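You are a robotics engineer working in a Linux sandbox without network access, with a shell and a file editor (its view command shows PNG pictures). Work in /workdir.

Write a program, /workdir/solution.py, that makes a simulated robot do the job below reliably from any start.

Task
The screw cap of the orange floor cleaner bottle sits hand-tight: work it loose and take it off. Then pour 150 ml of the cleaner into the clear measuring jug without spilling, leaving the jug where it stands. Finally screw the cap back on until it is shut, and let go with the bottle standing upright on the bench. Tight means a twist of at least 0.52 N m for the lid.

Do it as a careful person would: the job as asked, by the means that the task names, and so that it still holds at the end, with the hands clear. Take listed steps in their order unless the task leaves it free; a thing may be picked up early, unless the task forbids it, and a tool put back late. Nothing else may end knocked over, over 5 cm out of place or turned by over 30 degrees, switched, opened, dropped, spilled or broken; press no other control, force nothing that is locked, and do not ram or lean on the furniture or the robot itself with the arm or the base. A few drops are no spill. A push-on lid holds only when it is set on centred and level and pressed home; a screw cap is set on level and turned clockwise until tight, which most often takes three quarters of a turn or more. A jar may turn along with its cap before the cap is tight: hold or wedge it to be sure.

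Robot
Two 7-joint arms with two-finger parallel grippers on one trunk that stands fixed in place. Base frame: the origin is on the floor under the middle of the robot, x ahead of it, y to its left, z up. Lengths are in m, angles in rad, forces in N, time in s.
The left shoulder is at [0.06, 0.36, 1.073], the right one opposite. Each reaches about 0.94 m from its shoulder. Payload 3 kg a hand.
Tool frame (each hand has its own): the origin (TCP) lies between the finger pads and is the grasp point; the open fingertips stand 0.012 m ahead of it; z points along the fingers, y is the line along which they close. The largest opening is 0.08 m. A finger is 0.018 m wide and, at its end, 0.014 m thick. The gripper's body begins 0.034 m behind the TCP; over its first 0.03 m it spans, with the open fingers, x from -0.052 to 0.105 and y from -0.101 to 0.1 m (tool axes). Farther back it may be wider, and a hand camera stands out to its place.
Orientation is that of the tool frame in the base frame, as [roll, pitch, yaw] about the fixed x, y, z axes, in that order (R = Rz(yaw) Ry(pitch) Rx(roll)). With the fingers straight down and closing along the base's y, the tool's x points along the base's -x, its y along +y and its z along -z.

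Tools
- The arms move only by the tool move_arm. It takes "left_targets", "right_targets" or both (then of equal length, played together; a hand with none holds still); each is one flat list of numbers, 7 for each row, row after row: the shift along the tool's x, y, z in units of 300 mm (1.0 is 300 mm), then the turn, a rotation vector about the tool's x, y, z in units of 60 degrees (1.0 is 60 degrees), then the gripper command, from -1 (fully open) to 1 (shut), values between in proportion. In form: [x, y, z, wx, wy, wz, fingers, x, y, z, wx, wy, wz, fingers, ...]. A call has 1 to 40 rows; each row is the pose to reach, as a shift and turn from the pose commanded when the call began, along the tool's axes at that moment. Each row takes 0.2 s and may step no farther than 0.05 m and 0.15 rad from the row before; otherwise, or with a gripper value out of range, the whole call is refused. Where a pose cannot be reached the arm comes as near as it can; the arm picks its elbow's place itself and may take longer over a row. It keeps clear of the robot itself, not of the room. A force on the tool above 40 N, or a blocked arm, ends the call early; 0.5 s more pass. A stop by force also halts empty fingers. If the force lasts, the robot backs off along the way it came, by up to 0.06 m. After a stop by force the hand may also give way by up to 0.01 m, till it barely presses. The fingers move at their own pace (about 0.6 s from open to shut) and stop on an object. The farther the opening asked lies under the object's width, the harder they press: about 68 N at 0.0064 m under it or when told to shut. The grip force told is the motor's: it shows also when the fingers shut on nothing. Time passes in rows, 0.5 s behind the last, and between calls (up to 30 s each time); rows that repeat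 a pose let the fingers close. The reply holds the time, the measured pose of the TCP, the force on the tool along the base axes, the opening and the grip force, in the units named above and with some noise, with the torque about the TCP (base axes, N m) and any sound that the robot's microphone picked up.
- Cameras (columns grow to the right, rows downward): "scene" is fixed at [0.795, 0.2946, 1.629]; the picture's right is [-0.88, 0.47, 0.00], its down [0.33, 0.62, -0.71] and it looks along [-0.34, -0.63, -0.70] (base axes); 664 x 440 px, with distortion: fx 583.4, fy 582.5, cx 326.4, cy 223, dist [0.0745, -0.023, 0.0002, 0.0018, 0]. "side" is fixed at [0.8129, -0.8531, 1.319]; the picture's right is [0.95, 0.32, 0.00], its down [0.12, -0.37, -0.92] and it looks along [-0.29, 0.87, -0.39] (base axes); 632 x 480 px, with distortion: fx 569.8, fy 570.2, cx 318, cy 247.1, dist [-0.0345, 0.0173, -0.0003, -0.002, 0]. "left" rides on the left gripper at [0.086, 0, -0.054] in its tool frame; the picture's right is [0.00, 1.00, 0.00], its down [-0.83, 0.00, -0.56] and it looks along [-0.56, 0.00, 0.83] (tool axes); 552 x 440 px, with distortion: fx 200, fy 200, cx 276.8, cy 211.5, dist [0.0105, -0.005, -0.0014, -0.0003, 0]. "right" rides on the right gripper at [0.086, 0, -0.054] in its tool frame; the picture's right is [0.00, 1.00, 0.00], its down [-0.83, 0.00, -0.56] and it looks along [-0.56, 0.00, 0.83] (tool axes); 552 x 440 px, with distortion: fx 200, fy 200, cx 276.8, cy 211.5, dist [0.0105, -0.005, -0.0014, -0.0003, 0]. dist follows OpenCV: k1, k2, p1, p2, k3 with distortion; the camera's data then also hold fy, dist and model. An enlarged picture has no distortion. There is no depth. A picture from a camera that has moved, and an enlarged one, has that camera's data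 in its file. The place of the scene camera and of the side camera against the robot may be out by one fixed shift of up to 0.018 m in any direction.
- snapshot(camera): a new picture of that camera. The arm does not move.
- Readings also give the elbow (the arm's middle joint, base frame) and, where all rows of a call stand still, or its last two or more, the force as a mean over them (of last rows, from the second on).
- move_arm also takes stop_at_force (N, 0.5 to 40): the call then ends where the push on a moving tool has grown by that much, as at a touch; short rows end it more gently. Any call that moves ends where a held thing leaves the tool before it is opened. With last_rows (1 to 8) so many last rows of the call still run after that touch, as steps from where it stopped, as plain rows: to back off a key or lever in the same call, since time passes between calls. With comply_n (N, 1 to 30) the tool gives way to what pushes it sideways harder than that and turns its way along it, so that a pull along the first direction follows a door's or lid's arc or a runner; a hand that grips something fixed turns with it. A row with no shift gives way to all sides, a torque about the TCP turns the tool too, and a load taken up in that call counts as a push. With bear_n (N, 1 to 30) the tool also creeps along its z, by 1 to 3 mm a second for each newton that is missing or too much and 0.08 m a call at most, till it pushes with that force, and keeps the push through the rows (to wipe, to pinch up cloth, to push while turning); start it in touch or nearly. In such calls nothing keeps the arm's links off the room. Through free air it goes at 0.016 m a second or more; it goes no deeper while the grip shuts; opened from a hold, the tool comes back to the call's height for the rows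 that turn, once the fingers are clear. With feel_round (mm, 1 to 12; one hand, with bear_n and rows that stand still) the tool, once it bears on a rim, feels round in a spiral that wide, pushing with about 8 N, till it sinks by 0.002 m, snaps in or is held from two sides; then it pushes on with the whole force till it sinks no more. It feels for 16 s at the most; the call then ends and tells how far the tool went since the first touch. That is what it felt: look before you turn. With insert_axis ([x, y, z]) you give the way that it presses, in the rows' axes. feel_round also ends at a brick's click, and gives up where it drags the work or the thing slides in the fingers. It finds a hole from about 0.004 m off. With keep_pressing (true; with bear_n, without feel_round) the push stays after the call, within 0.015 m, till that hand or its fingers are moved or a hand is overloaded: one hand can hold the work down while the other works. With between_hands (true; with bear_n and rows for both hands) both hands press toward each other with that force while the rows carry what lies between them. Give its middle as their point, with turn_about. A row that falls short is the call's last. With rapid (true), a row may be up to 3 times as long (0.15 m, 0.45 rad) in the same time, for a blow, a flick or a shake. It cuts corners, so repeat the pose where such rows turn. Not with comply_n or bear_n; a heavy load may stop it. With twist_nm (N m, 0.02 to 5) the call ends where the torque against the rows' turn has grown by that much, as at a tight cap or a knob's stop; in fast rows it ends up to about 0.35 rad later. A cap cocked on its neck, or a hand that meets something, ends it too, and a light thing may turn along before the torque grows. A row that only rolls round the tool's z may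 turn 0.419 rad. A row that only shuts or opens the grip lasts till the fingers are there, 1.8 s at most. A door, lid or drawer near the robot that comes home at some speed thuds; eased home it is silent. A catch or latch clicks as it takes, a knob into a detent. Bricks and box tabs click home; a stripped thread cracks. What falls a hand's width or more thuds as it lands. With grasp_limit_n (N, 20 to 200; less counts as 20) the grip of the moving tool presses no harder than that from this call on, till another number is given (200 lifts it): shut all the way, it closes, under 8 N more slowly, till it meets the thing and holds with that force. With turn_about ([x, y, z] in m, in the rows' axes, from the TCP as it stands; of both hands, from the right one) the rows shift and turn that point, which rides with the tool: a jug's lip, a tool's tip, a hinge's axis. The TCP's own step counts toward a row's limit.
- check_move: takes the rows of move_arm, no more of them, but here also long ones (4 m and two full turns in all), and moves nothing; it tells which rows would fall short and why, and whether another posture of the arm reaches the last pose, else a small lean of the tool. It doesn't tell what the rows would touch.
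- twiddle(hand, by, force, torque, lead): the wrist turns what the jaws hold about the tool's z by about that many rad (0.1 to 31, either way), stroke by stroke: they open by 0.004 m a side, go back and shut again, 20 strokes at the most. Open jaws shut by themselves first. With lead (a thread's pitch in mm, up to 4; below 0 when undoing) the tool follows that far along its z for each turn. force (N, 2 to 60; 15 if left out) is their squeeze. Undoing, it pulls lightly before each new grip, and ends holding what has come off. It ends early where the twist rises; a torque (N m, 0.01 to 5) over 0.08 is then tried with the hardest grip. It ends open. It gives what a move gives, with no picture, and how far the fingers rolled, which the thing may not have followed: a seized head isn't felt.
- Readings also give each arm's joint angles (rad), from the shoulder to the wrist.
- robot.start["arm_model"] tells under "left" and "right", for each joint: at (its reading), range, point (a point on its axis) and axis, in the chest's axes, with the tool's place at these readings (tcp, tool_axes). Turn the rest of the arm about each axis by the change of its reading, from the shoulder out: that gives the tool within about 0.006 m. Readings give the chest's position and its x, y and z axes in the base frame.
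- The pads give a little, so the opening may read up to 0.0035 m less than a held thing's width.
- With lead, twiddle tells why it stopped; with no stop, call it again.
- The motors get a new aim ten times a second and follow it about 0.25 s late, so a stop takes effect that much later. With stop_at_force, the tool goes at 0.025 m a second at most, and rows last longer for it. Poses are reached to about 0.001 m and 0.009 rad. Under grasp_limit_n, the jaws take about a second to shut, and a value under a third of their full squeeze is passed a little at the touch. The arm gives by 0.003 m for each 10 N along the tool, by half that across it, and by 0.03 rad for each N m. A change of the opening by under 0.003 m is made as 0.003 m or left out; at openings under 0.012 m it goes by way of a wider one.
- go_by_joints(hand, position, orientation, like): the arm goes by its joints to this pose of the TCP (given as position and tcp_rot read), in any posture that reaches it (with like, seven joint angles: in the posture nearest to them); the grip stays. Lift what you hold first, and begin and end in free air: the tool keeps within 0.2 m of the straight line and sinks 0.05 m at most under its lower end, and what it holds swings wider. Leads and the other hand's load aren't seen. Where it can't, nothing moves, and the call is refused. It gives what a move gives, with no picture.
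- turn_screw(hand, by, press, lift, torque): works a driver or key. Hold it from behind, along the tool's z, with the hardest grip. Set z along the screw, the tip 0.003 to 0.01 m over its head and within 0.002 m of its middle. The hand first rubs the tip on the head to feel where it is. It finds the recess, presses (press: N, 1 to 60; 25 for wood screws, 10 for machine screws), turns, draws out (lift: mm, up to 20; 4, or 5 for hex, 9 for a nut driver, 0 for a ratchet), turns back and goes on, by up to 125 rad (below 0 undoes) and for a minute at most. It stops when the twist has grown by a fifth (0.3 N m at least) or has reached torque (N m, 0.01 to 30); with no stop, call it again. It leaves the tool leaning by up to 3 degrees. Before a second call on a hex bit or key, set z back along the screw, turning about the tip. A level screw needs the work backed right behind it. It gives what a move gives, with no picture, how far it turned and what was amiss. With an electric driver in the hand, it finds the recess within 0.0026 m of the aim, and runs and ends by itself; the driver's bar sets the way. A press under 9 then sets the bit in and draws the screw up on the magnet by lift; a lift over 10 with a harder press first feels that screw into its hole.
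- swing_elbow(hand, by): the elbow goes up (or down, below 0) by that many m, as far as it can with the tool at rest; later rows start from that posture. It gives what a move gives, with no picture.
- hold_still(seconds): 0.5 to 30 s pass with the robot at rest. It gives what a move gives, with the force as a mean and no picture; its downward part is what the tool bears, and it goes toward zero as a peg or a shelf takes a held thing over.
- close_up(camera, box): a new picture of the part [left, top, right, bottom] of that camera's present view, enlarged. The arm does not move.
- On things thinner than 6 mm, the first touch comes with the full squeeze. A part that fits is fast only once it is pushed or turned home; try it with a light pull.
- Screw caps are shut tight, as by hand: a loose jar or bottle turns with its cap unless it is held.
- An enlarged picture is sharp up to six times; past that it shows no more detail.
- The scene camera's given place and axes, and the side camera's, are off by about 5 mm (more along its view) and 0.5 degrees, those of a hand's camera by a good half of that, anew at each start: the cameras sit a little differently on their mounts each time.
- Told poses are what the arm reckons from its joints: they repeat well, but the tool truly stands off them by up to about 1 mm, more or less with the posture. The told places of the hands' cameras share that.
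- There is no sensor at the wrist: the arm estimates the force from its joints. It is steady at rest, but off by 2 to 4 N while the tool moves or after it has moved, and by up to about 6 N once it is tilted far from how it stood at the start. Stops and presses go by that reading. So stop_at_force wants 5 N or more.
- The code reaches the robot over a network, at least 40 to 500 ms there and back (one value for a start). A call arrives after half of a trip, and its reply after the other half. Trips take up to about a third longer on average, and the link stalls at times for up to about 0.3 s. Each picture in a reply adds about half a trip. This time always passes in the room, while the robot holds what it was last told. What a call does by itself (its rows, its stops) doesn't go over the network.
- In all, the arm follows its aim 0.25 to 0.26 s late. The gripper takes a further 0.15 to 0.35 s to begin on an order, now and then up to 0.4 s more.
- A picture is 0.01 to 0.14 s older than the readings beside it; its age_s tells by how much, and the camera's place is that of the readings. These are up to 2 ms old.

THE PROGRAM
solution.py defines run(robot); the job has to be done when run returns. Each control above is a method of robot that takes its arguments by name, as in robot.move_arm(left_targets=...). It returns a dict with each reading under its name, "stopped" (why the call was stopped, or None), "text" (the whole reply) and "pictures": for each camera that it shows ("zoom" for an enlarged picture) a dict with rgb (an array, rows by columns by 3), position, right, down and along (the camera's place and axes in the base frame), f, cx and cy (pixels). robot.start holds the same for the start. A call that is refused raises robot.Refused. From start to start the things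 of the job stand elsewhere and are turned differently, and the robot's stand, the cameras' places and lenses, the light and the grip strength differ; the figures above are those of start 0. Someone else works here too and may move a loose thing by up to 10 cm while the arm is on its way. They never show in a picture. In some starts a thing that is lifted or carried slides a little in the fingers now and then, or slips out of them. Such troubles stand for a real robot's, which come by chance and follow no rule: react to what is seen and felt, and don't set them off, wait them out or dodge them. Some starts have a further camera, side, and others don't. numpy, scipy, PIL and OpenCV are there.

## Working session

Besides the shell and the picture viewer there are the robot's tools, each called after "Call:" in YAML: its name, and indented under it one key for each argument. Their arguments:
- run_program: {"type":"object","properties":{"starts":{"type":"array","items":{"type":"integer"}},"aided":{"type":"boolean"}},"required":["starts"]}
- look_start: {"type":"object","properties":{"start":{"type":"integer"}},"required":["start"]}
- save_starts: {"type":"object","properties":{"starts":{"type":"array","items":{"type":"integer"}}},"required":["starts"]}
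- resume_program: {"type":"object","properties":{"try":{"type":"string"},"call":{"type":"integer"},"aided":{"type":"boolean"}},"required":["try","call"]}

Start 0 reads:
t: 0.0
left_position: [0.4783, 0.0803, 1.2319]
left_tcp_rot: [-3.142, 0.0, 3.142]
left_contact_force: [0.0, 0.0, 0.0]
left_wrist_torque: [0.0, 0.0, 0.0]
left_width: 0.08
left_grasp_force: 0.1
left_joint angles: [0.454, -0.182, 0.122, 1.859, 0.023, 1.463, 0.571]
left_elbow: [0.0769, 0.3411, 1.3989]
right_position: [0.5435, -0.4139, 1.2355]
right_tcp_rot: [-3.142, 0.0, -3.142]
right_contact_force: [0.0, 0.0, 0.0]
right_wrist_torque: [0.0, 0.0, 0.0]
right_width: 0.08
right_grasp_force: 0.1
right_joint angles: [-0.084, -0.23, -0.023, 1.904, -0.005, 1.468, -0.106]
right_elbow: [0.068, -0.363, 1.399]
chest position: [0.0, -0.0002, 1.0729]
chest axes: [[1.0, 0.0, 0.0], [0.0, 1.0, 0.0], [0.0, 0.0, 1.0]]
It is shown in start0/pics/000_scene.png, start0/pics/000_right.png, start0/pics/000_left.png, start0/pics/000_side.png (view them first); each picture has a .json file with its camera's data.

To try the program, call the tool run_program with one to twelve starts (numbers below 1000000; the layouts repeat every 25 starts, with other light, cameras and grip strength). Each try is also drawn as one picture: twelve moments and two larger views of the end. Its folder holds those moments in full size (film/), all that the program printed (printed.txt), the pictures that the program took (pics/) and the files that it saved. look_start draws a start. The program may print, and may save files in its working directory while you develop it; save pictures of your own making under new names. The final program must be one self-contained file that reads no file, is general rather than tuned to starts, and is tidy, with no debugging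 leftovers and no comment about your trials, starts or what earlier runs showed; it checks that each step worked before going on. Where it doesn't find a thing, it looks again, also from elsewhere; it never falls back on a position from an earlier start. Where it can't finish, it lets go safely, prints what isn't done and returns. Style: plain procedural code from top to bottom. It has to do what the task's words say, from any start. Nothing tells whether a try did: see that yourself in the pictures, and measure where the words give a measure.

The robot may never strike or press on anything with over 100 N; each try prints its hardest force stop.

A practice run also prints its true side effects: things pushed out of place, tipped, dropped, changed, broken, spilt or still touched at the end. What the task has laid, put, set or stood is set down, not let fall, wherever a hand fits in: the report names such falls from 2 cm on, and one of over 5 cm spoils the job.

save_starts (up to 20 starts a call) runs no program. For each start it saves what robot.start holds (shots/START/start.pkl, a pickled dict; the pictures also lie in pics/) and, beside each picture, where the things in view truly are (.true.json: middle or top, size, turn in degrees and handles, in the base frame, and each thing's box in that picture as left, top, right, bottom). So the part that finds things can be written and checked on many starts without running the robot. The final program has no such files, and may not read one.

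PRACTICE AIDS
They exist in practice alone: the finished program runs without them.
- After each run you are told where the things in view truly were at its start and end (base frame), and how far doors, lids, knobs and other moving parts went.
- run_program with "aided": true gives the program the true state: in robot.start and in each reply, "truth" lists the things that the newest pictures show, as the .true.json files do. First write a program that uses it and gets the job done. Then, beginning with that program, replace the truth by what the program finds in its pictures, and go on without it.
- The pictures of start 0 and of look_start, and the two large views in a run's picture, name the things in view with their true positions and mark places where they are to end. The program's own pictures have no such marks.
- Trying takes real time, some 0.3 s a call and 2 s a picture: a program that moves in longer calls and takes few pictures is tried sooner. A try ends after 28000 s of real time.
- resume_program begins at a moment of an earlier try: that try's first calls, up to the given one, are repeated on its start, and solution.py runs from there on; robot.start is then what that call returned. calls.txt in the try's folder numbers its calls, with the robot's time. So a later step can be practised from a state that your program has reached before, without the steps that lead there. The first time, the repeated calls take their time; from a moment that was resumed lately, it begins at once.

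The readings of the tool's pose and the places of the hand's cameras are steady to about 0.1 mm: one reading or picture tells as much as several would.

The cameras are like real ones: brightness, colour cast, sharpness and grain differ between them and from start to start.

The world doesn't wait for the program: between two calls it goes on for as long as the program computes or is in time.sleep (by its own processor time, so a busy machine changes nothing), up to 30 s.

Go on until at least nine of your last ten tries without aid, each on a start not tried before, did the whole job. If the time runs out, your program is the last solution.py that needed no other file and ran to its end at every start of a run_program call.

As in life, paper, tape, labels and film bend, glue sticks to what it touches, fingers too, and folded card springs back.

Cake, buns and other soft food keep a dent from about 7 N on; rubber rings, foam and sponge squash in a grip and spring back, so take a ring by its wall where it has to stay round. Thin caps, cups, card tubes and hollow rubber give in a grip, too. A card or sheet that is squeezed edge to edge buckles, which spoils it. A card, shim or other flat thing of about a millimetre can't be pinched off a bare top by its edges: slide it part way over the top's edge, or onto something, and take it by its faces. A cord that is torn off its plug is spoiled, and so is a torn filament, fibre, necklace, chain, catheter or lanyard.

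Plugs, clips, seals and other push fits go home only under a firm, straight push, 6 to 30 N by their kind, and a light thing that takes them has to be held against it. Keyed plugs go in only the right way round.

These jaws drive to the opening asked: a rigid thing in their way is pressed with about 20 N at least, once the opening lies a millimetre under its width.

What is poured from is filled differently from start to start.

```bash
cd /workdir; ls -laR . | head -50; cat start0/pics/*.json; nproc; free -g; python3 -V; pip list 2>/dev/null
```

```text
.:
total 16
drwxr-xr-x  4 agent agent 4096 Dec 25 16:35 .
drwxr-xr-x 22 root  root  4096 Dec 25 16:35 ..
drwxr-xr-x  2 agent agent 4096 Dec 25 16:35 pics
drwxr-xr-x  3 agent agent 4096 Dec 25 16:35 start0

./pics:
total 8
drwxr-xr-x 2 agent agent 4096 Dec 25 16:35 .
drwxr-xr-x 4 agent agent 4096 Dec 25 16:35 ..

./start0:
total 12
drwxr-xr-x 3 agent agent 4096 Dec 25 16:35 .
drwxr-xr-x 4 agent agent 4096 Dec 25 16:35 ..
drwxr-xr-x 2 agent agent 4096 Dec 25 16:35 pics

./start0/pics:
total 1324
drwxr-xr-x 2 agent agent   4096 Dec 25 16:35 .
drwxr-xr-x 3 agent agent   4096 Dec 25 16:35 ..
-rw-r--r-- 1 agent agent    276 Jan  1  1970 000_left.json
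-rw-r--r-- 1 agent agent 251661 Jan  1  1970 000_left.png
-rw-r--r-- 1 agent agent    275 Jan  1  1970 000_right.json
-rw-r--r-- 1 agent agent 306849 Jan  1  1970 000_right.png
-rw-r--r-- 1 agent agent    273 Jan  1  1970 000_scene.json
-rw-r--r-- 1 agent agent 338952 Jan  1  1970 000_scene.png
-rw-r--r-- 1 agent agent    274 Jan  1  1970 000_side.json
-rw-r--r-- 1 agent agent 426790 Jan  1  1970 000_side.png
{"position": [0.3917, 0.0803, 1.2869], "right": [0.0008, 1.0, -0.0008], "down": [0.8268, -0.0003, 0.5624], "along": [0.5624, -0.0012, -0.8268], "f": 200.0, "cx": 276.8, "cy": 211.5, "fy": 200.0, "dist": [0.0105, -0.005, -0.0014, -0.0003, 0], "model": "radial", "age_s": 0.044}{"position": [0.4567, -0.4139, 1.2895], "right": [0.001, 1.0, -0.0005], "down": [0.8263, -0.0006, 0.5631], "along": [0.5631, -0.001, -0.8264], "f": 200.0, "cx": 276.8, "cy": 211.5, "fy": 200.0, "dist": [0.0105, -0.005, -0.0014, -0.0003, 0], "model": "radial", "age_s": 0.022}{"position": [0.795, 0.2946, 1.629], "right": [-0.8808, 0.4735, 0.0], "down": [0.3331, 0.6195, -0.7108], "along": [-0.3366, -0.6261, -0.7034], "f": 583.4, "cx": 326.4, "cy": 223.0, "fy": 582.5, "dist": [0.0745, -0.023, 0.0002, 0.0018, 0], "model": "radial", "age_s": 0.038}{"position": [0.8129, -0.8531, 1.319], "right": [0.948, 0.3182, 0.0], "down": [0.123, -0.3664, -0.9223], "along": [-0.2934, 0.8744, -0.3865], "f": 569.8, "cx": 318.0, "cy": 247.1, "fy": 570.2, "dist": [-0.0345, 0.0173, -0.0003, -0.002, 0], "model": "radial", "age_s": 0.038}2
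               total        used        free      shared  buff/cache   available
Mem:               3           0           3           0           0           3
Swap:              0           0           0
Python 3.13.15
```

View /workdir/start0/pics/000_scene.png

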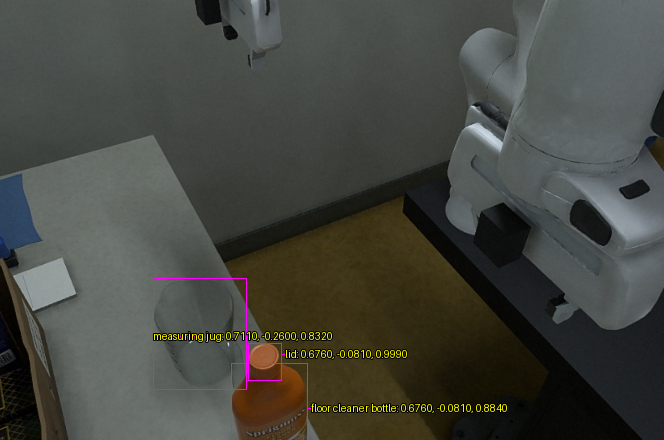

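View /workdir/start0/pics/000_side.png

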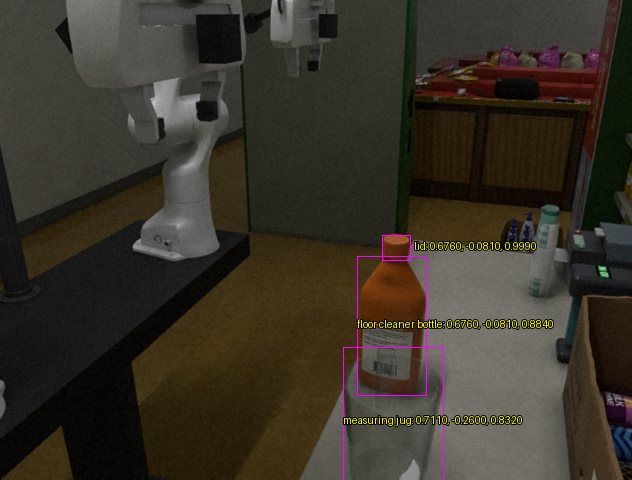

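View /workdir/start0/pics/000_left.png

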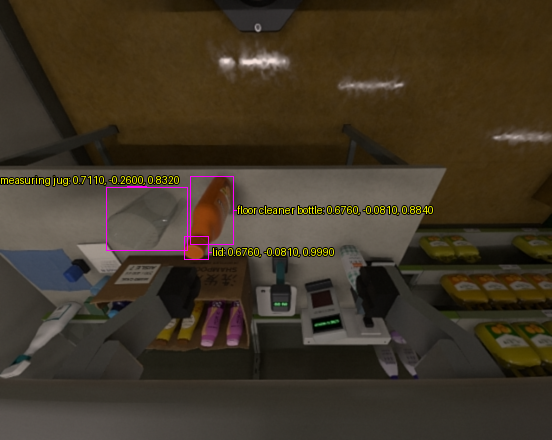

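View /workdir/start0/pics/000_right.png

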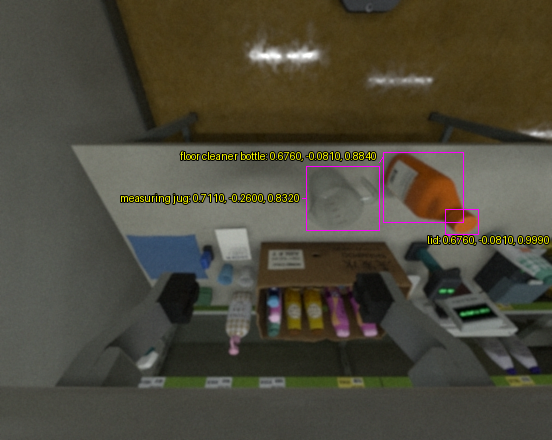

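Call:
save_starts:
  starts: [0,1,2,3,4,5,6,7,8,9,10,11,12,13,14]

```text
shots/0: start.pkl, pics/000_scene.true.json, pics/000_right.true.json, pics/000_left.true.json, pics/000_side.true.json
shots/1: start.pkl, pics/000_scene.true.json, pics/000_right.true.json, pics/000_left.true.json, pics/000_side.true.json
shots/2: start.pkl, pics/000_scene.true.json, pics/000_right.true.json, pics/000_left.true.json, pics/000_side.true.json
shots/3: start.pkl, pics/000_scene.true.json, pics/000_right.true.json, pics/000_left.true.json, pics/000_side.true.json
shots/4: start.pkl, pics/000_scene.true.json, pics/000_right.true.json, pics/000_left.true.json, pics/000_side.true.json
shots/5: start.pkl, pics/000_scene.true.json, pics/000_right.true.json, pics/000_left.true.json, pics/000_side.true.json
shots/6: start.pkl, pics/000_scene.true.json, pics/000_right.true.json, pics/000_left.true.json, pics/000_side.true.json
shots/7: start.pkl, pics/000_scene.true.json, pics/000_right.true.json, pics/000_left.true.json, pics/000_side.true.json
shots/8: start.pkl, pics/000_scene.true.json, pics/000_right.true.json, pics/000_left.true.json, pics/000_side.true.json
shots/9: start.pkl, pics/000_scene.true.json, pics/000_right.true.json, pics/000_left.true.json, pics/000_side.true.json
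shots/10: start.pkl, pics/000_scene.true.json, pics/000_right.true.json, pics/000_left.true.json, pics/000_side.true.json
shots/11: start.pkl, pics/000_scene.true.json, pics/000_right.true.json, pics/000_left.true.json, pics/000_side.true.json
shots/12: start.pkl, pics/000_scene.true.json, pics/000_right.true.json, pics/000_left.true.json, pics/000_side.true.json
shots/13: start.pkl, pics/000_scene.true.json, pics/000_right.true.json, pics/000_left.true.json, pics/000_side.true.json
shots/14: start.pkl, pics/000_scene.true.json, pics/000_right.true.json, pics/000_left.true.json, pics/000_side.true.json
```

```bash
cd /workdir; ls shots/0/pics; cat shots/0/pics/*.true.json; python3 -c "
import pickle
s=pickle.load(open('shots/0/start.pkl','rb'))
for k,v in s.items():
    if k=='pictures':
        for c,p in v.items(): print(c,{a:(b if a!='rgb' else b.shape) for a,b in p.items()})
    else: print(k,':',v)
"
```

```text
000_left.json
000_left.png
000_left.true.json
000_right.json
000_right.png
000_right.true.json
000_scene.json
000_scene.png
000_scene.true.json
000_side.json
000_side.png
000_side.true.json
{"time_s": 0.0, "things": [{"name": "floor cleaner bottle", "centre": [0.676, -0.081, 0.884], "size": [0.1, 0.062, 0.248], "yaw": 177.0, "tilt": 0, "foot_top_z": [0.76, 1.008], "box": [190, 176, 233, 244]}, {"name": "measuring jug", "centre": [0.711, -0.26, 0.832], "size": [0.173, 0.12, 0.145], "yaw": 107.0, "tilt": 0, "foot_top_z": [0.76, 0.905], "handles": [[0.688, -0.183, 0.84]], "box": [106, 187, 187, 250]}, {"name": "lid", "centre": [0.676, -0.081, 0.999], "size": [0.04, 0.04, 0.024], "yaw": 177.0, "tilt": 0, "foot_top_z": [0.987, 1.011], "box": [184, 236, 208, 259]}]}{"time_s": 0.0, "things": [{"name": "floor cleaner bottle", "centre": [0.676, -0.081, 0.884], "size":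 [0.1, 0.062, 0.248], "yaw": 177.0, "tilt": 0, "foot_top_z": [0.76, 1.008], "box": [383, 152, 463, 222]}, {"name": "measuring jug", "centre": [0.711, -0.26, 0.832], "size": [0.173, 0.12, 0.145], "yaw": 107.0, "tilt": 0, "foot_top_z": [0.76, 0.905], "handles": [[0.688, -0.183, 0.84]], "box": [306, 166, 379, 230]}, {"name": "lid", "centre": [0.676, -0.081, 0.999], "size": [0.04, 0.04, 0.024], "yaw": 177.0, "tilt": 0, "foot_top_z": [0.987, 1.011], "box": [445, 209, 478, 234]}]}{"time_s": 0.0, "things": [{"name": "floor cleaner bottle", "centre": [0.676, -0.081, 0.884], "size": [0.1, 0.062, 0.248], "yaw": 177.0, "tilt": 0, "foot_top_z": [0.76, 1.008], "box": [231, 363, 307, 448]}, {"name": "measuring jug", "centre": [0.711, -0.26, 0.832], "size": [0.173, 0.12, 0.145], "yaw": 107.0, "tilt": 0, "foot_top_z": [0.76, 0.905], "handles": [[0.688, -0.183, 0.84]], "box": [153, 278, 246, 389]}, {"name": "lid", "centre": [0.676, -0.081, 0.999], "size": [0.04, 0.04, 0.024], "yaw": 177.0, "tilt": 0, "foot_top_z": [0.987, 1.011], "box": [248, 343, 281, 380]}]}{"time_s": 0.0, "things": [{"name": "floor cleaner bottle", "centre": [0.676, -0.081, 0.884], "size": [0.1, 0.062, 0.248], "yaw": 177.0, "tilt": 0, "foot_top_z": [0.76, 1.008], "box": [357, 256, 426, 395]}, {"name": "measuring jug", "centre": [0.711, -0.26, 0.832], "size": [0.173, 0.12, 0.145], "yaw": 107.0, "tilt": 0, "foot_top_z": [0.76, 0.905], "handles": [[0.688, -0.183, 0.84]], "box": [343, 347, 443, 498]}, {"name": "lid", "centre": [0.676, -0.081, 0.999], "size": [0.04, 0.04, 0.024], "yaw": 177.0, "tilt": 0, "foot_top_z": [0.987, 1.011], "box": [382, 235, 410, 260]}]}stopped : None
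text : t: 0.0
left_position: [0.4783, 0.0803, 1.2319]
left_tcp_rot: [-3.142, 0.0, 3.142]
left_contact_force: [0.0, 0.0, 0.0]
left_wrist_torque: [0.0, 0.0, 0.0]
left_width: 0.08
left_grasp_force: 0.1
left_joint angles: [0.454, -0.182, 0.122, 1.859, 0.023, 1.463, 0.571]
left_elbow: [0.0769, 0.3411, 1.3989]
right_position: [0.5435, -0.4139, 1.2355]
right_tcp_rot: [-3.142, 0.0, -3.142]
right_contact_force: [0.0, 0.0, 0.0]
right_wrist_torque: [0.0, 0.0, 0.0]
right_width: 0.08
right_grasp_force: 0.1
right_joint angles: [-0.084, -0.23, -0.023, 1.904, -0.005, 1.468, -0.106]
right_elbow: [0.068, -0.363, 1.399]
chest position: [0.0, -0.0002, 1.0729]
chest axes: [[1.0, 0.0, 0.0], [0.0, 1.0, 0.0], [0.0, 0.0, 1.0]]
t : 0.0
left_position : [0.4783, 0.0803, 1.2319]
left_tcp_rot : [-3.142, 0.0, 3.142]
left_contact_force : [0.0, 0.0, 0.0]
left_wrist_torque : [0.0, 0.0, 0.0]
left_width : 0.08
left_grasp_force : 0.1
left_joint angles : [0.454, -0.182, 0.122, 1.859, 0.023, 1.463, 0.571]
left_elbow : [0.0769, 0.3411, 1.3989]
right_position : [0.5435, -0.4139, 1.2355]
right_tcp_rot : [-3.142, 0.0, -3.142]
right_contact_force : [0.0, 0.0, 0.0]
right_wrist_torque : [0.0, 0.0, 0.0]
right_width : 0.08
right_grasp_force : 0.1
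right_joint angles : [-0.084, -0.23, -0.023, 1.904, -0.005, 1.468, -0.106]
right_elbow : [0.068, -0.363, 1.399]
chest position : [0.0, -0.0002, 1.0729]
chest axes : [[1.0, 0.0, 0.0], [0.0, 1.0, 0.0], [0.0, 0.0, 1.0]]
scene {'position': array([0.795 , 0.2946, 1.629 ]), 'right': array([-0.8808,  0.4735,  0.    ]), 'down': array([ 0.3331,  0.6195, -0.7108]), 'along': array([-0.3366, -0.6261, -0.7034]), 'f': 583.4, 'cx': 326.4, 'cy': 223.0, 'fy': 582.5, 'dist': array([ 0.0745, -0.023 ,  0.0002,  0.0018,  0.    ]), 'model': 'radial', 'age_s': 0.038, 'rgb': (440, 664, 3)}
right {'position': array([ 0.4567, -0.4139,  1.2895]), 'right': array([ 1.e-03,  1.e+00, -5.e-04]), 'down': array([ 8.263e-01, -6.000e-04,  5.631e-01]), 'along': array([ 0.5631, -0.001 , -0.8264]), 'f': 200.0, 'cx': 276.8, 'cy': 211.5, 'fy': 200.0, 'dist': array([ 0.0105, -0.005 , -0.0014, -0.0003,  0.    ]), 'model': 'radial', 'age_s': 0.022, 'rgb': (440, 552, 3)}
left {'position': array([0.3917, 0.0803, 1.2869]), 'right': array([ 8.e-04,  1.e+00, -8.e-04]), 'down': array([ 8.268e-01, -3.000e-04,  5.624e-01]), 'along': array([ 0.5624, -0.0012, -0.8268]), 'f': 200.0, 'cx': 276.8, 'cy': 211.5, 'fy': 200.0, 'dist': array([ 0.0105, -0.005 , -0.0014, -0.0003,  0.    ]), 'model': 'radial', 'age_s': 0.044, 'rgb': (440, 552, 3)}
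side {'position': array([ 0.8129, -0.8531,  1.319 ]), 'right': array([0.948 , 0.3182, 0.    ]), 'down': array([ 0.123 , -0.3664, -0.9223]), 'along': array([-0.2934,  0.8744, -0.3865]), 'f': 569.8, 'cx': 318.0, 'cy': 247.1, 'fy': 570.2, 'dist': array([-0.0345,  0.0173, -0.0003, -0.002 ,  0.    ]), 'model': 'radial', 'age_s': 0.038, 'rgb': (480, 632, 3)}
arm_model : {'left': {'at': [0.45344, -0.18151, 0.12235, 1.8593, 0.02269, 1.46276, 0.57107], 'range': [[-2.86234, 2.86234], [-1.72788, 1.72788], [-2.86234, 2.86234], [0.10472, 3.03687], [-2.86234, 2.86234], [-0.57596, 3.12414], [-3.64774, 2.07694]], 'point': [[0.06, 0.36, 0.0], [0.06, 0.36, 0.0], [0.0087, 0.385, 0.3108], [0.0767, 0.3407, 0.3256], [0.4044, 0.1279, 0.3661], [0.4044, 0.1279, 0.3661], [0.4783, 0.0803, 0.259]], 'axis': [[0.0, 0.0, -1.0], [0.438, 0.899, 0.0], [0.1623, -0.0791, -0.9836], [0.5426, 0.8397, 0.022], [-0.8363, 0.5376, 0.1081], [0.5407, 0.8412, -0.0005], [0.0006, 0.0003, 1.0]], 'slides': [False, False, False, False, False, False, False], 'tcp': [0.4783, 0.0802, 0.159], 'tool_axes': [[-1.0, 0.0002, 0.0006], [0.0002, 1.0, -0.0003], [-0.0006, -0.0003, -1.0]]}, 'right': {'at': [-0.08447, -0.23056, -0.02304, 1.90346, -0.00524, 1.46852, -0.10594], 'range': [[-2.86234, 2.86234], [-1.72788, 1.72788], [-2.86234, 2.86234], [0.10472, 3.03687], [-2.86234, 2.86234], [-0.57596, 3.12414], [-3.64774, 2.07694]], 'point': [[0.06, -0.36, 0.0], [0.06, -0.36, 0.0], [-0.012, -0.3539, 0.3076], [0.0679, -0.3626, 0.3265], [0.456, -0.4045, 0.3694], [0.456, -0.4045, 0.3694], [0.5435, -0.4138, 0.2624]], 'axis': [[0.0, 0.0, 1.0], [0.0843, 0.9964, 0.0], [-0.2278, 0.0193, 0.9735], [0.1067, 0.9943, 0.0053], [0.9892, -0.1056, -0.1019], [0.1061, 0.9944, 0.0001], [0.0001, 0.0001, -1.0]], 'slides': [False, False, False, False, False, False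, False], 'tcp': [0.5436, -0.4138, 0.1624], 'tool_axes': [[-1.0, 0.0003, -0.0001], [0.0003, 1.0, 0.0001], [0.0001, 0.0001, -1.0]]}}
```

Call:
save_starts:
  starts: [15,16,17,18,19,20,21,22,23,24,25,26,27,28,29]

```text
shots/15: start.pkl, pics/000_scene.true.json, pics/000_right.true.json, pics/000_left.true.json, pics/000_side.true.json
shots/16: start.pkl, pics/000_scene.true.json, pics/000_right.true.json, pics/000_left.true.json, pics/000_side.true.json
shots/17: start.pkl, pics/000_scene.true.json, pics/000_right.true.json, pics/000_left.true.json, pics/000_side.true.json
shots/18: start.pkl, pics/000_scene.true.json, pics/000_right.true.json, pics/000_left.true.json, pics/000_side.true.json
shots/19: start.pkl, pics/000_scene.true.json, pics/000_right.true.json, pics/000_left.true.json, pics/000_side.true.json
shots/20: start.pkl, pics/000_scene.true.json, pics/000_right.true.json, pics/000_left.true.json, pics/000_side.true.json
shots/21: start.pkl, pics/000_scene.true.json, pics/000_right.true.json, pics/000_left.true.json, pics/000_side.true.json
shots/22: start.pkl, pics/000_scene.true.json, pics/000_right.true.json, pics/000_left.true.json, pics/000_side.true.json
shots/23: start.pkl, pics/000_scene.true.json, pics/000_right.true.json, pics/000_left.true.json, pics/000_side.true.json
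shots/24: start.pkl, pics/000_scene.true.json, pics/000_right.true.json, pics/000_left.true.json, pics/000_side.true.json
shots/25: start.pkl, pics/000_scene.true.json, pics/000_right.true.json, pics/000_left.true.json, pics/000_side.true.json
shots/26: start.pkl, pics/000_scene.true.json, pics/000_right.true.json, pics/000_left.true.json, pics/000_side.true.json
shots/27: start.pkl, pics/000_scene.true.json, pics/000_right.true.json, pics/000_left.true.json, pics/000_side.true.json
shots/28: start.pkl, pics/000_scene.true.json, pics/000_right.true.json, pics/000_left.true.json, pics/000_side.true.json
shots/29: start.pkl, pics/000_scene.true.json, pics/000_right.true.json, pics/000_left.true.json, pics/000_side.true.json
```

```bash
cd /workdir; cat > tab.py <<'E'
import json,glob,pickle,os,sys
for i in sorted(int(x) for x in os.listdir('shots')):
    th={}
    for f in glob.glob(f'shots/{i}/pics/*.true.json'):
        for t in json.load(open(f))['things']: th[t['name']]=t
    s=pickle.load(open(f'shots/{i}/start.pkl','rb'))
    print(i,list(s['pictures']),'L',s['left_position'],'R',s['right_position'],s['chest position'])
    for n,t in th.items(): print('    ',n,t['centre'],t['size'],t['yaw'],t['foot_top_z'],t.get('handles',''))
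E
python3 tab.py
```

```text
0 ['scene', 'right', 'left', 'side'] L [0.4783, 0.0803, 1.2319] R [0.5435, -0.4139, 1.2355] [0.0, -0.0002, 1.0729]
     floor cleaner bottle [0.676, -0.081, 0.884] [0.1, 0.062, 0.248] 177.0 [0.76, 1.008] 
     measuring jug [0.711, -0.26, 0.832] [0.173, 0.12, 0.145] 107.0 [0.76, 0.905] [[0.688, -0.183, 0.84]]
     lid [0.676, -0.081, 0.999] [0.04, 0.04, 0.024] 177.0 [0.987, 1.011] 
1 ['scene', 'right', 'left', 'side'] L [0.4965, 0.2756, 1.2286] R [0.4986, -0.147, 1.1556] [-0.0001, -0.0002, 1.0728]
     floor cleaner bottle [0.789, 0.212, 0.884] [0.1, 0.062, 0.248] 7.0 [0.76, 1.008] 
     measuring jug [0.659, -0.28, 0.832] [0.173, 0.12, 0.145] -105.0 [0.76, 0.905] [[0.638, -0.358, 0.84]]
     lid [0.789, 0.212, 0.999] [0.04, 0.04, 0.024] 7.0 [0.987, 1.011] 
2 ['scene', 'right', 'left', 'side'] L [0.5249, 0.2284, 1.1772] R [0.5399, -0.34, 1.145] [-0.0002, -0.0002, 1.073]
     floor cleaner bottle [0.891, -0.023, 0.884] [0.1, 0.062, 0.248] 134.0 [0.76, 1.008] 
     measuring jug [0.745, -0.229, 0.832] [0.173, 0.12, 0.145] 166.0 [0.76, 0.905] [[0.667, -0.209, 0.84]]
3 ['scene', 'right', 'left', 'side'] L [0.4792, 0.2013, 1.1867] R [0.5737, -0.2104, 1.1442] [0.0001, 0.0001, 1.0729]
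     floor cleaner bottle [0.74, 0.146, 0.884] [0.1, 0.062, 0.248] -13.0 [0.76, 1.008] 
     measuring jug [0.78, -0.276, 0.832] [0.173, 0.12, 0.145] 177.0 [0.76, 0.905] [[0.7, -0.272, 0.84]]
     lid [0.74, 0.146, 0.999] [0.04, 0.04, 0.024] -13.0 [0.987, 1.011] 
4 ['scene', 'right', 'left', 'side'] L [0.4873, 0.238, 1.2007] R [0.482, -0.1802, 1.2453] [0.0002, -0.0001, 1.0731]
     floor cleaner bottle [0.823, 0.145, 0.884] [0.1, 0.062, 0.248] 25.0 [0.76, 1.008] 
     measuring jug [0.798, -0.183, 0.832] [0.173, 0.12, 0.145] -66.0 [0.76, 0.905] [[0.83, -0.256, 0.84]]
     lid [0.823, 0.145, 0.999] [0.04, 0.04, 0.024] 25.0 [0.987, 1.011] 
5 ['scene', 'right', 'left', 'side'] L [0.4714, 0.1164, 1.2033] R [0.4884, -0.3376, 1.1997] [0.0, -0.0001, 1.073]
     floor cleaner bottle [0.724, -0.037, 0.884] [0.1, 0.062, 0.248] 110.0 [0.76, 1.008] 
     measuring jug [0.835, -0.227, 0.832] [0.173, 0.12, 0.145] -5.0 [0.76, 0.905] [[0.915, -0.234, 0.84]]
     lid [0.724, -0.037, 0.999] [0.04, 0.04, 0.024] 110.0 [0.987, 1.011] 
6 ['scene', 'right', 'left', 'side'] L [0.5937, 0.269, 1.1727] R [0.4856, -0.1911, 1.2181] [-0.0, -0.0002, 1.0731]
     floor cleaner bottle [0.668, 0.162, 0.884] [0.1, 0.062, 0.248] -67.0 [0.76, 1.008] 
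     measuring jug [0.776, -0.172, 0.832] [0.173, 0.12, 0.145] -107.0 [0.76, 0.905] [[0.753, -0.249, 0.84]]
     lid [0.668, 0.162, 0.999] [0.04, 0.04, 0.024] -67.0 [0.987, 1.011] Traceback (most recent call last):
  File "/workdir/tab.py", line 8, in <module>
    for n,t in th.items(): print('    ',n,t['centre'],t['size'],t['yaw'],t['foot_top_z'],t.get('handles',''))
                                                      ~^^^^^^^^
KeyError: 'size'
```

```bash
cd /workdir; cat > tab.py <<'E'
import json,glob,pickle,os,sys
for i in sorted(int(x) for x in os.listdir('shots')):
    th={}
    for f in glob.glob(f'shots/{i}/pics/*.true.json'):
        for t in json.load(open(f))['things']:
            if 'size' in t or t['name'] not in th: th[t['name']]=t
    s=pickle.load(open(f'shots/{i}/start.pkl','rb'))
    print(i,len(s['pictures']),'L',s['left_position'],'R',s['right_position'],end=' ')
    for n,t in th.items():
        if n!='lid': print(n[:3],t.get('centre'),t.get('size') if t.get('size') not in ([0.1, 0.062, 0.248],[0.173, 0.12, 0.145]) else '',t.get('yaw'),t.get('foot_top_z',[0])[0],end=' | ')
    print()
E
python3 tab.py; cat shots/7/pics/*.true.json
```

```text
0 4 L [0.4783, 0.0803, 1.2319] R [0.5435, -0.4139, 1.2355] flo [0.676, -0.081, 0.884]  177.0 0.76 | mea [0.711, -0.26, 0.832]  107.0 0.76 | 
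1 4 L [0.4965, 0.2756, 1.2286] R [0.4986, -0.147, 1.1556] flo [0.789, 0.212, 0.884]  7.0 0.76 | mea [0.659, -0.28, 0.832]  -105.0 0.76 | 
2 4 L [0.5249, 0.2284, 1.1772] R [0.5399, -0.34, 1.145] flo [0.891, -0.023, 0.884]  134.0 0.76 | mea [0.745, -0.229, 0.832]  166.0 0.76 | 
3 4 L [0.4792, 0.2013, 1.1867] R [0.5737, -0.2104, 1.1442] flo [0.74, 0.146, 0.884]  -13.0 0.76 | mea [0.78, -0.276, 0.832]  177.0 0.76 | 
4 4 L [0.4873, 0.238, 1.2007] R [0.482, -0.1802, 1.2453] flo [0.823, 0.145, 0.884]  25.0 0.76 | mea [0.798, -0.183, 0.832]  -66.0 0.76 | 
5 4 L [0.4714, 0.1164, 1.2033] R [0.4884, -0.3376, 1.1997] flo [0.724, -0.037, 0.884]  110.0 0.76 | mea [0.835, -0.227, 0.832]  -5.0 0.76 | 
6 4 L [0.5937, 0.269, 1.1727] R [0.4856, -0.1911, 1.2181] flo [0.668, 0.162, 0.884]  -67.0 0.76 | mea [0.776, -0.172, 0.832]  -107.0 0.76 | ret [0.915, 0.385, 0.945] None None 0 | 
7 4 L [0.517, 0.264, 1.1714] R [0.495, -0.1801, 1.2219] flo [0.806, 0.156, 0.884]  -170.0 0.76 | mea [0.743, -0.092, 0.832]  -143.0 0.76 | 
8 4 L [0.4915, 0.39, 1.2367] R [0.5566, -0.0435, 1.1434] flo [0.655, 0.32, 0.884]  -121.0 0.76 | mea [0.635, -0.225, 0.832]  -172.0 0.76 | 
9 4 L [0.498, 0.1589, 1.1818] R [0.458, -0.2334, 1.1972] flo [0.863, -0.004, 0.884]  -169.0 0.76 | mea [0.777, -0.367, 0.832]  -85.0 0.76 | 
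10 4 L [0.5963, 0.2083, 1.1876] R [0.5034, -0.1939, 1.2453] flo [0.697, 0.105, 0.884]  -105.0 0.76 | mea [0.763, -0.276, 0.832]  123.0 0.76 | ret [0.915, 0.385, 0.945] None None 0 | 
11 4 L [0.3761, 0.4055, 1.1852] R [0.5755, -0.0198, 1.1838] flo [0.641, 0.308, 0.884]  -115.0 0.76 | mea [0.764, -0.008, 0.832]  -60.0 0.76 | 
12 4 L [0.4843, 0.454, 1.1685] R [0.534, -0.0669, 1.2404] flo [0.734, 0.395, 0.884]  -160.0 0.76 | mea [0.799, -0.185, 0.832]  47.0 0.76 | 
13 4 L [0.5212, 0.231, 1.2128] R [0.4823, -0.1808, 1.1659] flo [0.773, 0.098, 0.884]  -167.0 0.76 | mea [0.701, -0.175, 0.832]  28.0 0.76 | 
14 4 L [0.5538, 0.1627, 1.1868] R [0.5334, -0.1975, 1.1487] flo [0.641, 0.075, 0.884]  -103.0 0.76 | mea [0.763, -0.332, 0.832]  -69.0 0.76 | 
15 4 L [0.469, 0.2712, 1.159] R [0.6505, -0.1773, 1.2231] flo [0.675, 0.082, 0.884]  -74.0 0.76 | mea [0.706, -0.097, 0.832]  -110.0 0.76 | 
16 4 L [0.5946, 0.2337, 1.1945] R [0.5928, -0.3001, 1.2099] flo [0.775, 0.03, 0.884]  159.0 0.76 | mea [0.836, -0.17, 0.832]  87.0 0.76 | 
17 4 L [0.3866, 0.3467, 1.2081] R [0.5598, 0.0002, 1.2332] flo [0.788, 0.337, 0.884]  -18.0 0.76 | mea [0.739, 0.068, 0.832]  115.0 0.76 | 
18 4 L [0.4815, 0.4285, 1.1453] R [0.5247, -0.0402, 1.1592] flo [0.878, 0.302, 0.884]  150.0 0.76 | mea [0.797, -0.091, 0.832]  -73.0 0.76 | 
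19 4 L [0.5403, 0.1305, 1.1787] R [0.4523, -0.3134, 1.1442] flo [0.746, -0.099, 0.884]  -55.0 0.76 | mea [0.694, -0.323, 0.832]  -133.0 0.76 | 
20 4 L [0.4479, 0.3716, 1.1912] R [0.5255, -0.0475, 1.2079] flo [0.785, 0.308, 0.884]  47.0 0.76 | mea [0.761, -0.024, 0.832]  -158.0 0.76 | 
21 4 L [0.6584, 0.2015, 1.2059] R [0.5255, -0.3117, 1.1686] flo [0.774, 0.116, 0.884]  149.0 0.76 | mea [0.693, -0.5, 0.832]  -87.0 0.76 | ret [0.915, 0.385, 0.945] None None 0 | 
22 4 L [0.4543, 0.4338, 1.1648] R [0.5971, -0.0803, 1.2027] flo [0.815, 0.435, 0.884]  -61.0 0.76 | mea [0.804, -0.216, 0.832]  118.0 0.76 | 
23 4 L [0.5961, 0.2328, 1.2187] R [0.51, -0.2398, 1.2127] flo [0.828, 0.136, 0.884]  44.0 0.76 | mea [0.727, -0.283, 0.832]  59.0 0.76 | ret [0.915, 0.385, 0.945] None None 0 | 
24 4 L [0.5282, 0.244, 1.1569] R [0.5939, -0.2367, 1.229] flo [0.665, 0.121, 0.884]  176.0 0.76 | mea [0.805, -0.289, 0.832]  -130.0 0.76 | 
25 4 L [0.5303, 0.1004, 1.1804] R [0.4493, -0.2855, 1.233] flo [0.676, -0.081, 0.884]  177.0 0.76 | mea [0.711, -0.26, 0.832]  107.0 0.76 | 
26 4 L [0.4879, 0.2819, 1.162] R [0.5729, -0.165, 1.1617] flo [0.789, 0.212, 0.884]  7.0 0.76 | mea [0.659, -0.28, 0.832]  -105.0 0.76 | ret [0.865, 0.385, 0.945] None None 0 | 
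27 4 L [0.5346, 0.1569, 1.1638] R [0.5284, -0.252, 1.231] flo [0.891, -0.023, 0.884]  134.0 0.76 | mea [0.745, -0.229, 0.832]  166.0 0.76 | 
28 4 L [0.4465, 0.2564, 1.1449] R [0.4688, -0.2152, 1.1642] flo [0.74, 0.146, 0.884]  -13.0 0.76 | mea [0.78, -0.276, 0.832]  177.0 0.76 | 
29 4 L [0.6062, 0.2658, 1.1565] R [0.6625, -0.1562, 1.183] flo [0.823, 0.145, 0.884]  25.0 0.76 | mea [0.798, -0.183, 0.832]  -66.0 0.76 | ret [0.915, 0.385, 0.945] None None 0 | 
{"time_s": 0.0, "things": [{"name": "floor cleaner bottle", "centre": [0.806, 0.156, 0.884], "size": [0.1, 0.062, 0.248], "yaw": -170.0, "tilt": 0, "foot_top_z": [0.76, 1.008], "box": [214, 215, 251, 296]}, {"name": "measuring jug", "centre": [0.743, -0.092, 0.832], "size": [0.173, 0.12, 0.145], "yaw": -143.0, "tilt": 0, "foot_top_z": [0.76, 0.905], "handles": [[0.679, -0.141, 0.84]], "box": [80, 194, 172, 268]}, {"name": "lid", "centre": [0.806, 0.156, 0.999], "size": [0.04, 0.04, 0.024], "yaw": -170.0, "tilt": 0, "foot_top_z": [0.987, 1.011], "box": [210, 292, 233, 313]}]}{"time_s": 0.0, "things": [{"name": "floor cleaner bottle", "centre": [0.806, 0.156, 0.884], "size": [0.1, 0.062, 0.248], "yaw": -170.0, "tilt": 0, "foot_top_z": [0.76, 1.008], "box": [371, 210, 428, 281]}, {"name": "measuring jug", "centre": [0.743, -0.092, 0.832], "size": [0.173, 0.12, 0.145], "yaw": -143.0, "tilt": 0, "foot_top_z": [0.76, 0.905], "handles": [[0.679, -0.141, 0.84]], "box": [288, 192, 340, 257]}, {"name": "lid", "centre": [0.806, 0.156, 0.999], "size": [0.04, 0.04, 0.024], "yaw": -170.0, "tilt": 0, "foot_top_z": [0.987, 1.011], "box": [412, 275, 437, 295]}]}{"time_s": 0.0, "things": [{"name": "floor cleaner bottle", "centre": [0.806, 0.156, 0.884], "size": [0.1, 0.062, 0.248], "yaw": -170.0, "tilt": 0, "foot_top_z": [0.76, 1.008],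 "box": [194, 379, 277, 446]}, {"name": "measuring jug", "centre": [0.743, -0.092, 0.832], "size": [0.173, 0.12, 0.145], "yaw": -143.0, "tilt": 0, "foot_top_z": [0.76, 0.905], "handles": [[0.679, -0.141, 0.84]], "box": [188, 263, 269, 370]}, {"name": "lid", "centre": [0.806, 0.156, 0.999], "size": [0.04, 0.04, 0.024], "yaw": -170.0, "tilt": 0, "foot_top_z": [0.987, 1.011], "box": [210, 354, 245, 394]}]}{"time_s": 0.0, "things": [{"name": "floor cleaner bottle", "centre": [0.806, 0.156, 0.884], "size": [0.1, 0.062, 0.248], "yaw": -170.0, "tilt": 0, "foot_top_z": [0.76, 1.008], "box": [329, 376, 404, 498]}, {"name": "measuring jug", "centre": [0.743, -0.092, 0.832], "size": [0.173, 0.12, 0.145], "yaw": -143.0, "tilt": 0, "foot_top_z": [0.76, 0.905], "handles": [[0.679, -0.141, 0.84]], "box": [161, 378, 261, 498]}, {"name": "lid", "centre": [0.806, 0.156, 0.999], "size": [0.04, 0.04, 0.024], "yaw": -170.0, "tilt": 0, "foot_top_z": [0.987, 1.011], "box": [347, 343, 390, 380]}]}
```

```bash
cd /workdir; cat shots/6/pics/*.true.json | tr '{' '\n' | grep -i '"ret' ; cat > mont.py <<'E'
import sys,cv2,numpy as np
def mont(files,out,cols=3,w=552,h=440):
    ims=[]
    for f in files:
        im=cv2.imread(f) if isinstance(f,str) else f
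        if im is None: im=np.zeros((h,w,3),np.uint8)
        s=min(w/im.shape[1],h/im.shape[0]); im=cv2.resize(im,None,fx=s,fy=s,interpolation=cv2.INTER_AREA if s<1 else cv2.INTER_CUBIC)
        c=np.zeros((h,w,3),np.uint8); c[:min(h,im.shape[0]),:min(w,im.shape[1])]=im[:h,:w]
        if isinstance(f,str): cv2.putText(c,f[-28:],(3,12),0,0.4,(0,255,255),1)
        ims.append(c)
    while len(ims)%cols: ims.append(np.zeros((h,w,3),np.uint8))
    cv2.imwrite(out,np.vstack([np.hstack(ims[i:i+cols]) for i in range(0,len(ims),cols)]))
if __name__=='__main__':
    mont(sys.argv[3:],sys.argv[1],int(sys.argv[2]))
E
mkdir -p v; python3 mont.py v/a.png 4 shots/{1,2,3}/pics/000_{scene,side,left,right}.png;  python3 mont.py v/b.png 4 shots/{8,21,22}/pics/000_{scene,side,left,right}.png
```

```text
"name": "returned shampoo flip lid", "centre": [0.915, 0.385, 0.945], "handles": [[0.898, 0.385, 0.947]], "moves": "turns", "axis": [0.0, 1.0, 0.0], "pivot": [0.931, 0.385, 0.94], "now": -0.0, "shut_open": [0.0, 150.0], "box": [317, 283, 338, 294]}]}
"name": "returned shampoo flip lid", "centre": [0.915, 0.385, 0.945], "handles": [[0.898, 0.385, 0.947]], "moves": "turns", "axis": [0.0, 1.0, 0.0], "pivot": [0.931, 0.385, 0.94], "now": -0.0, "shut_open": [0.0, 150.0], "box": [472, 292, 492, 301]}]}
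"name": "returned shampoo flip lid", "centre": [0.915, 0.385, 0.945], "handles": [[0.898, 0.385, 0.947]], "moves": "turns", "axis": [0.0, 1.0, 0.0], "pivot": [0.931, 0.385, 0.94], "now": -0.0, "shut_open": [0.0, 150.0], "box": [525, 153, 542, 167]}]}
"name": "returned shampoo flip lid", "centre": [0.915, 0.385, 0.945], "handles": [[0.898, 0.385, 0.947]], "moves": "turns", "axis": [0.0, 1.0, 0.0], "pivot": [0.931, 0.385, 0.94], "now": -0.0, "shut_open": [0.0, 150.0], "box": [190, 394, 223, 416]}]}
```

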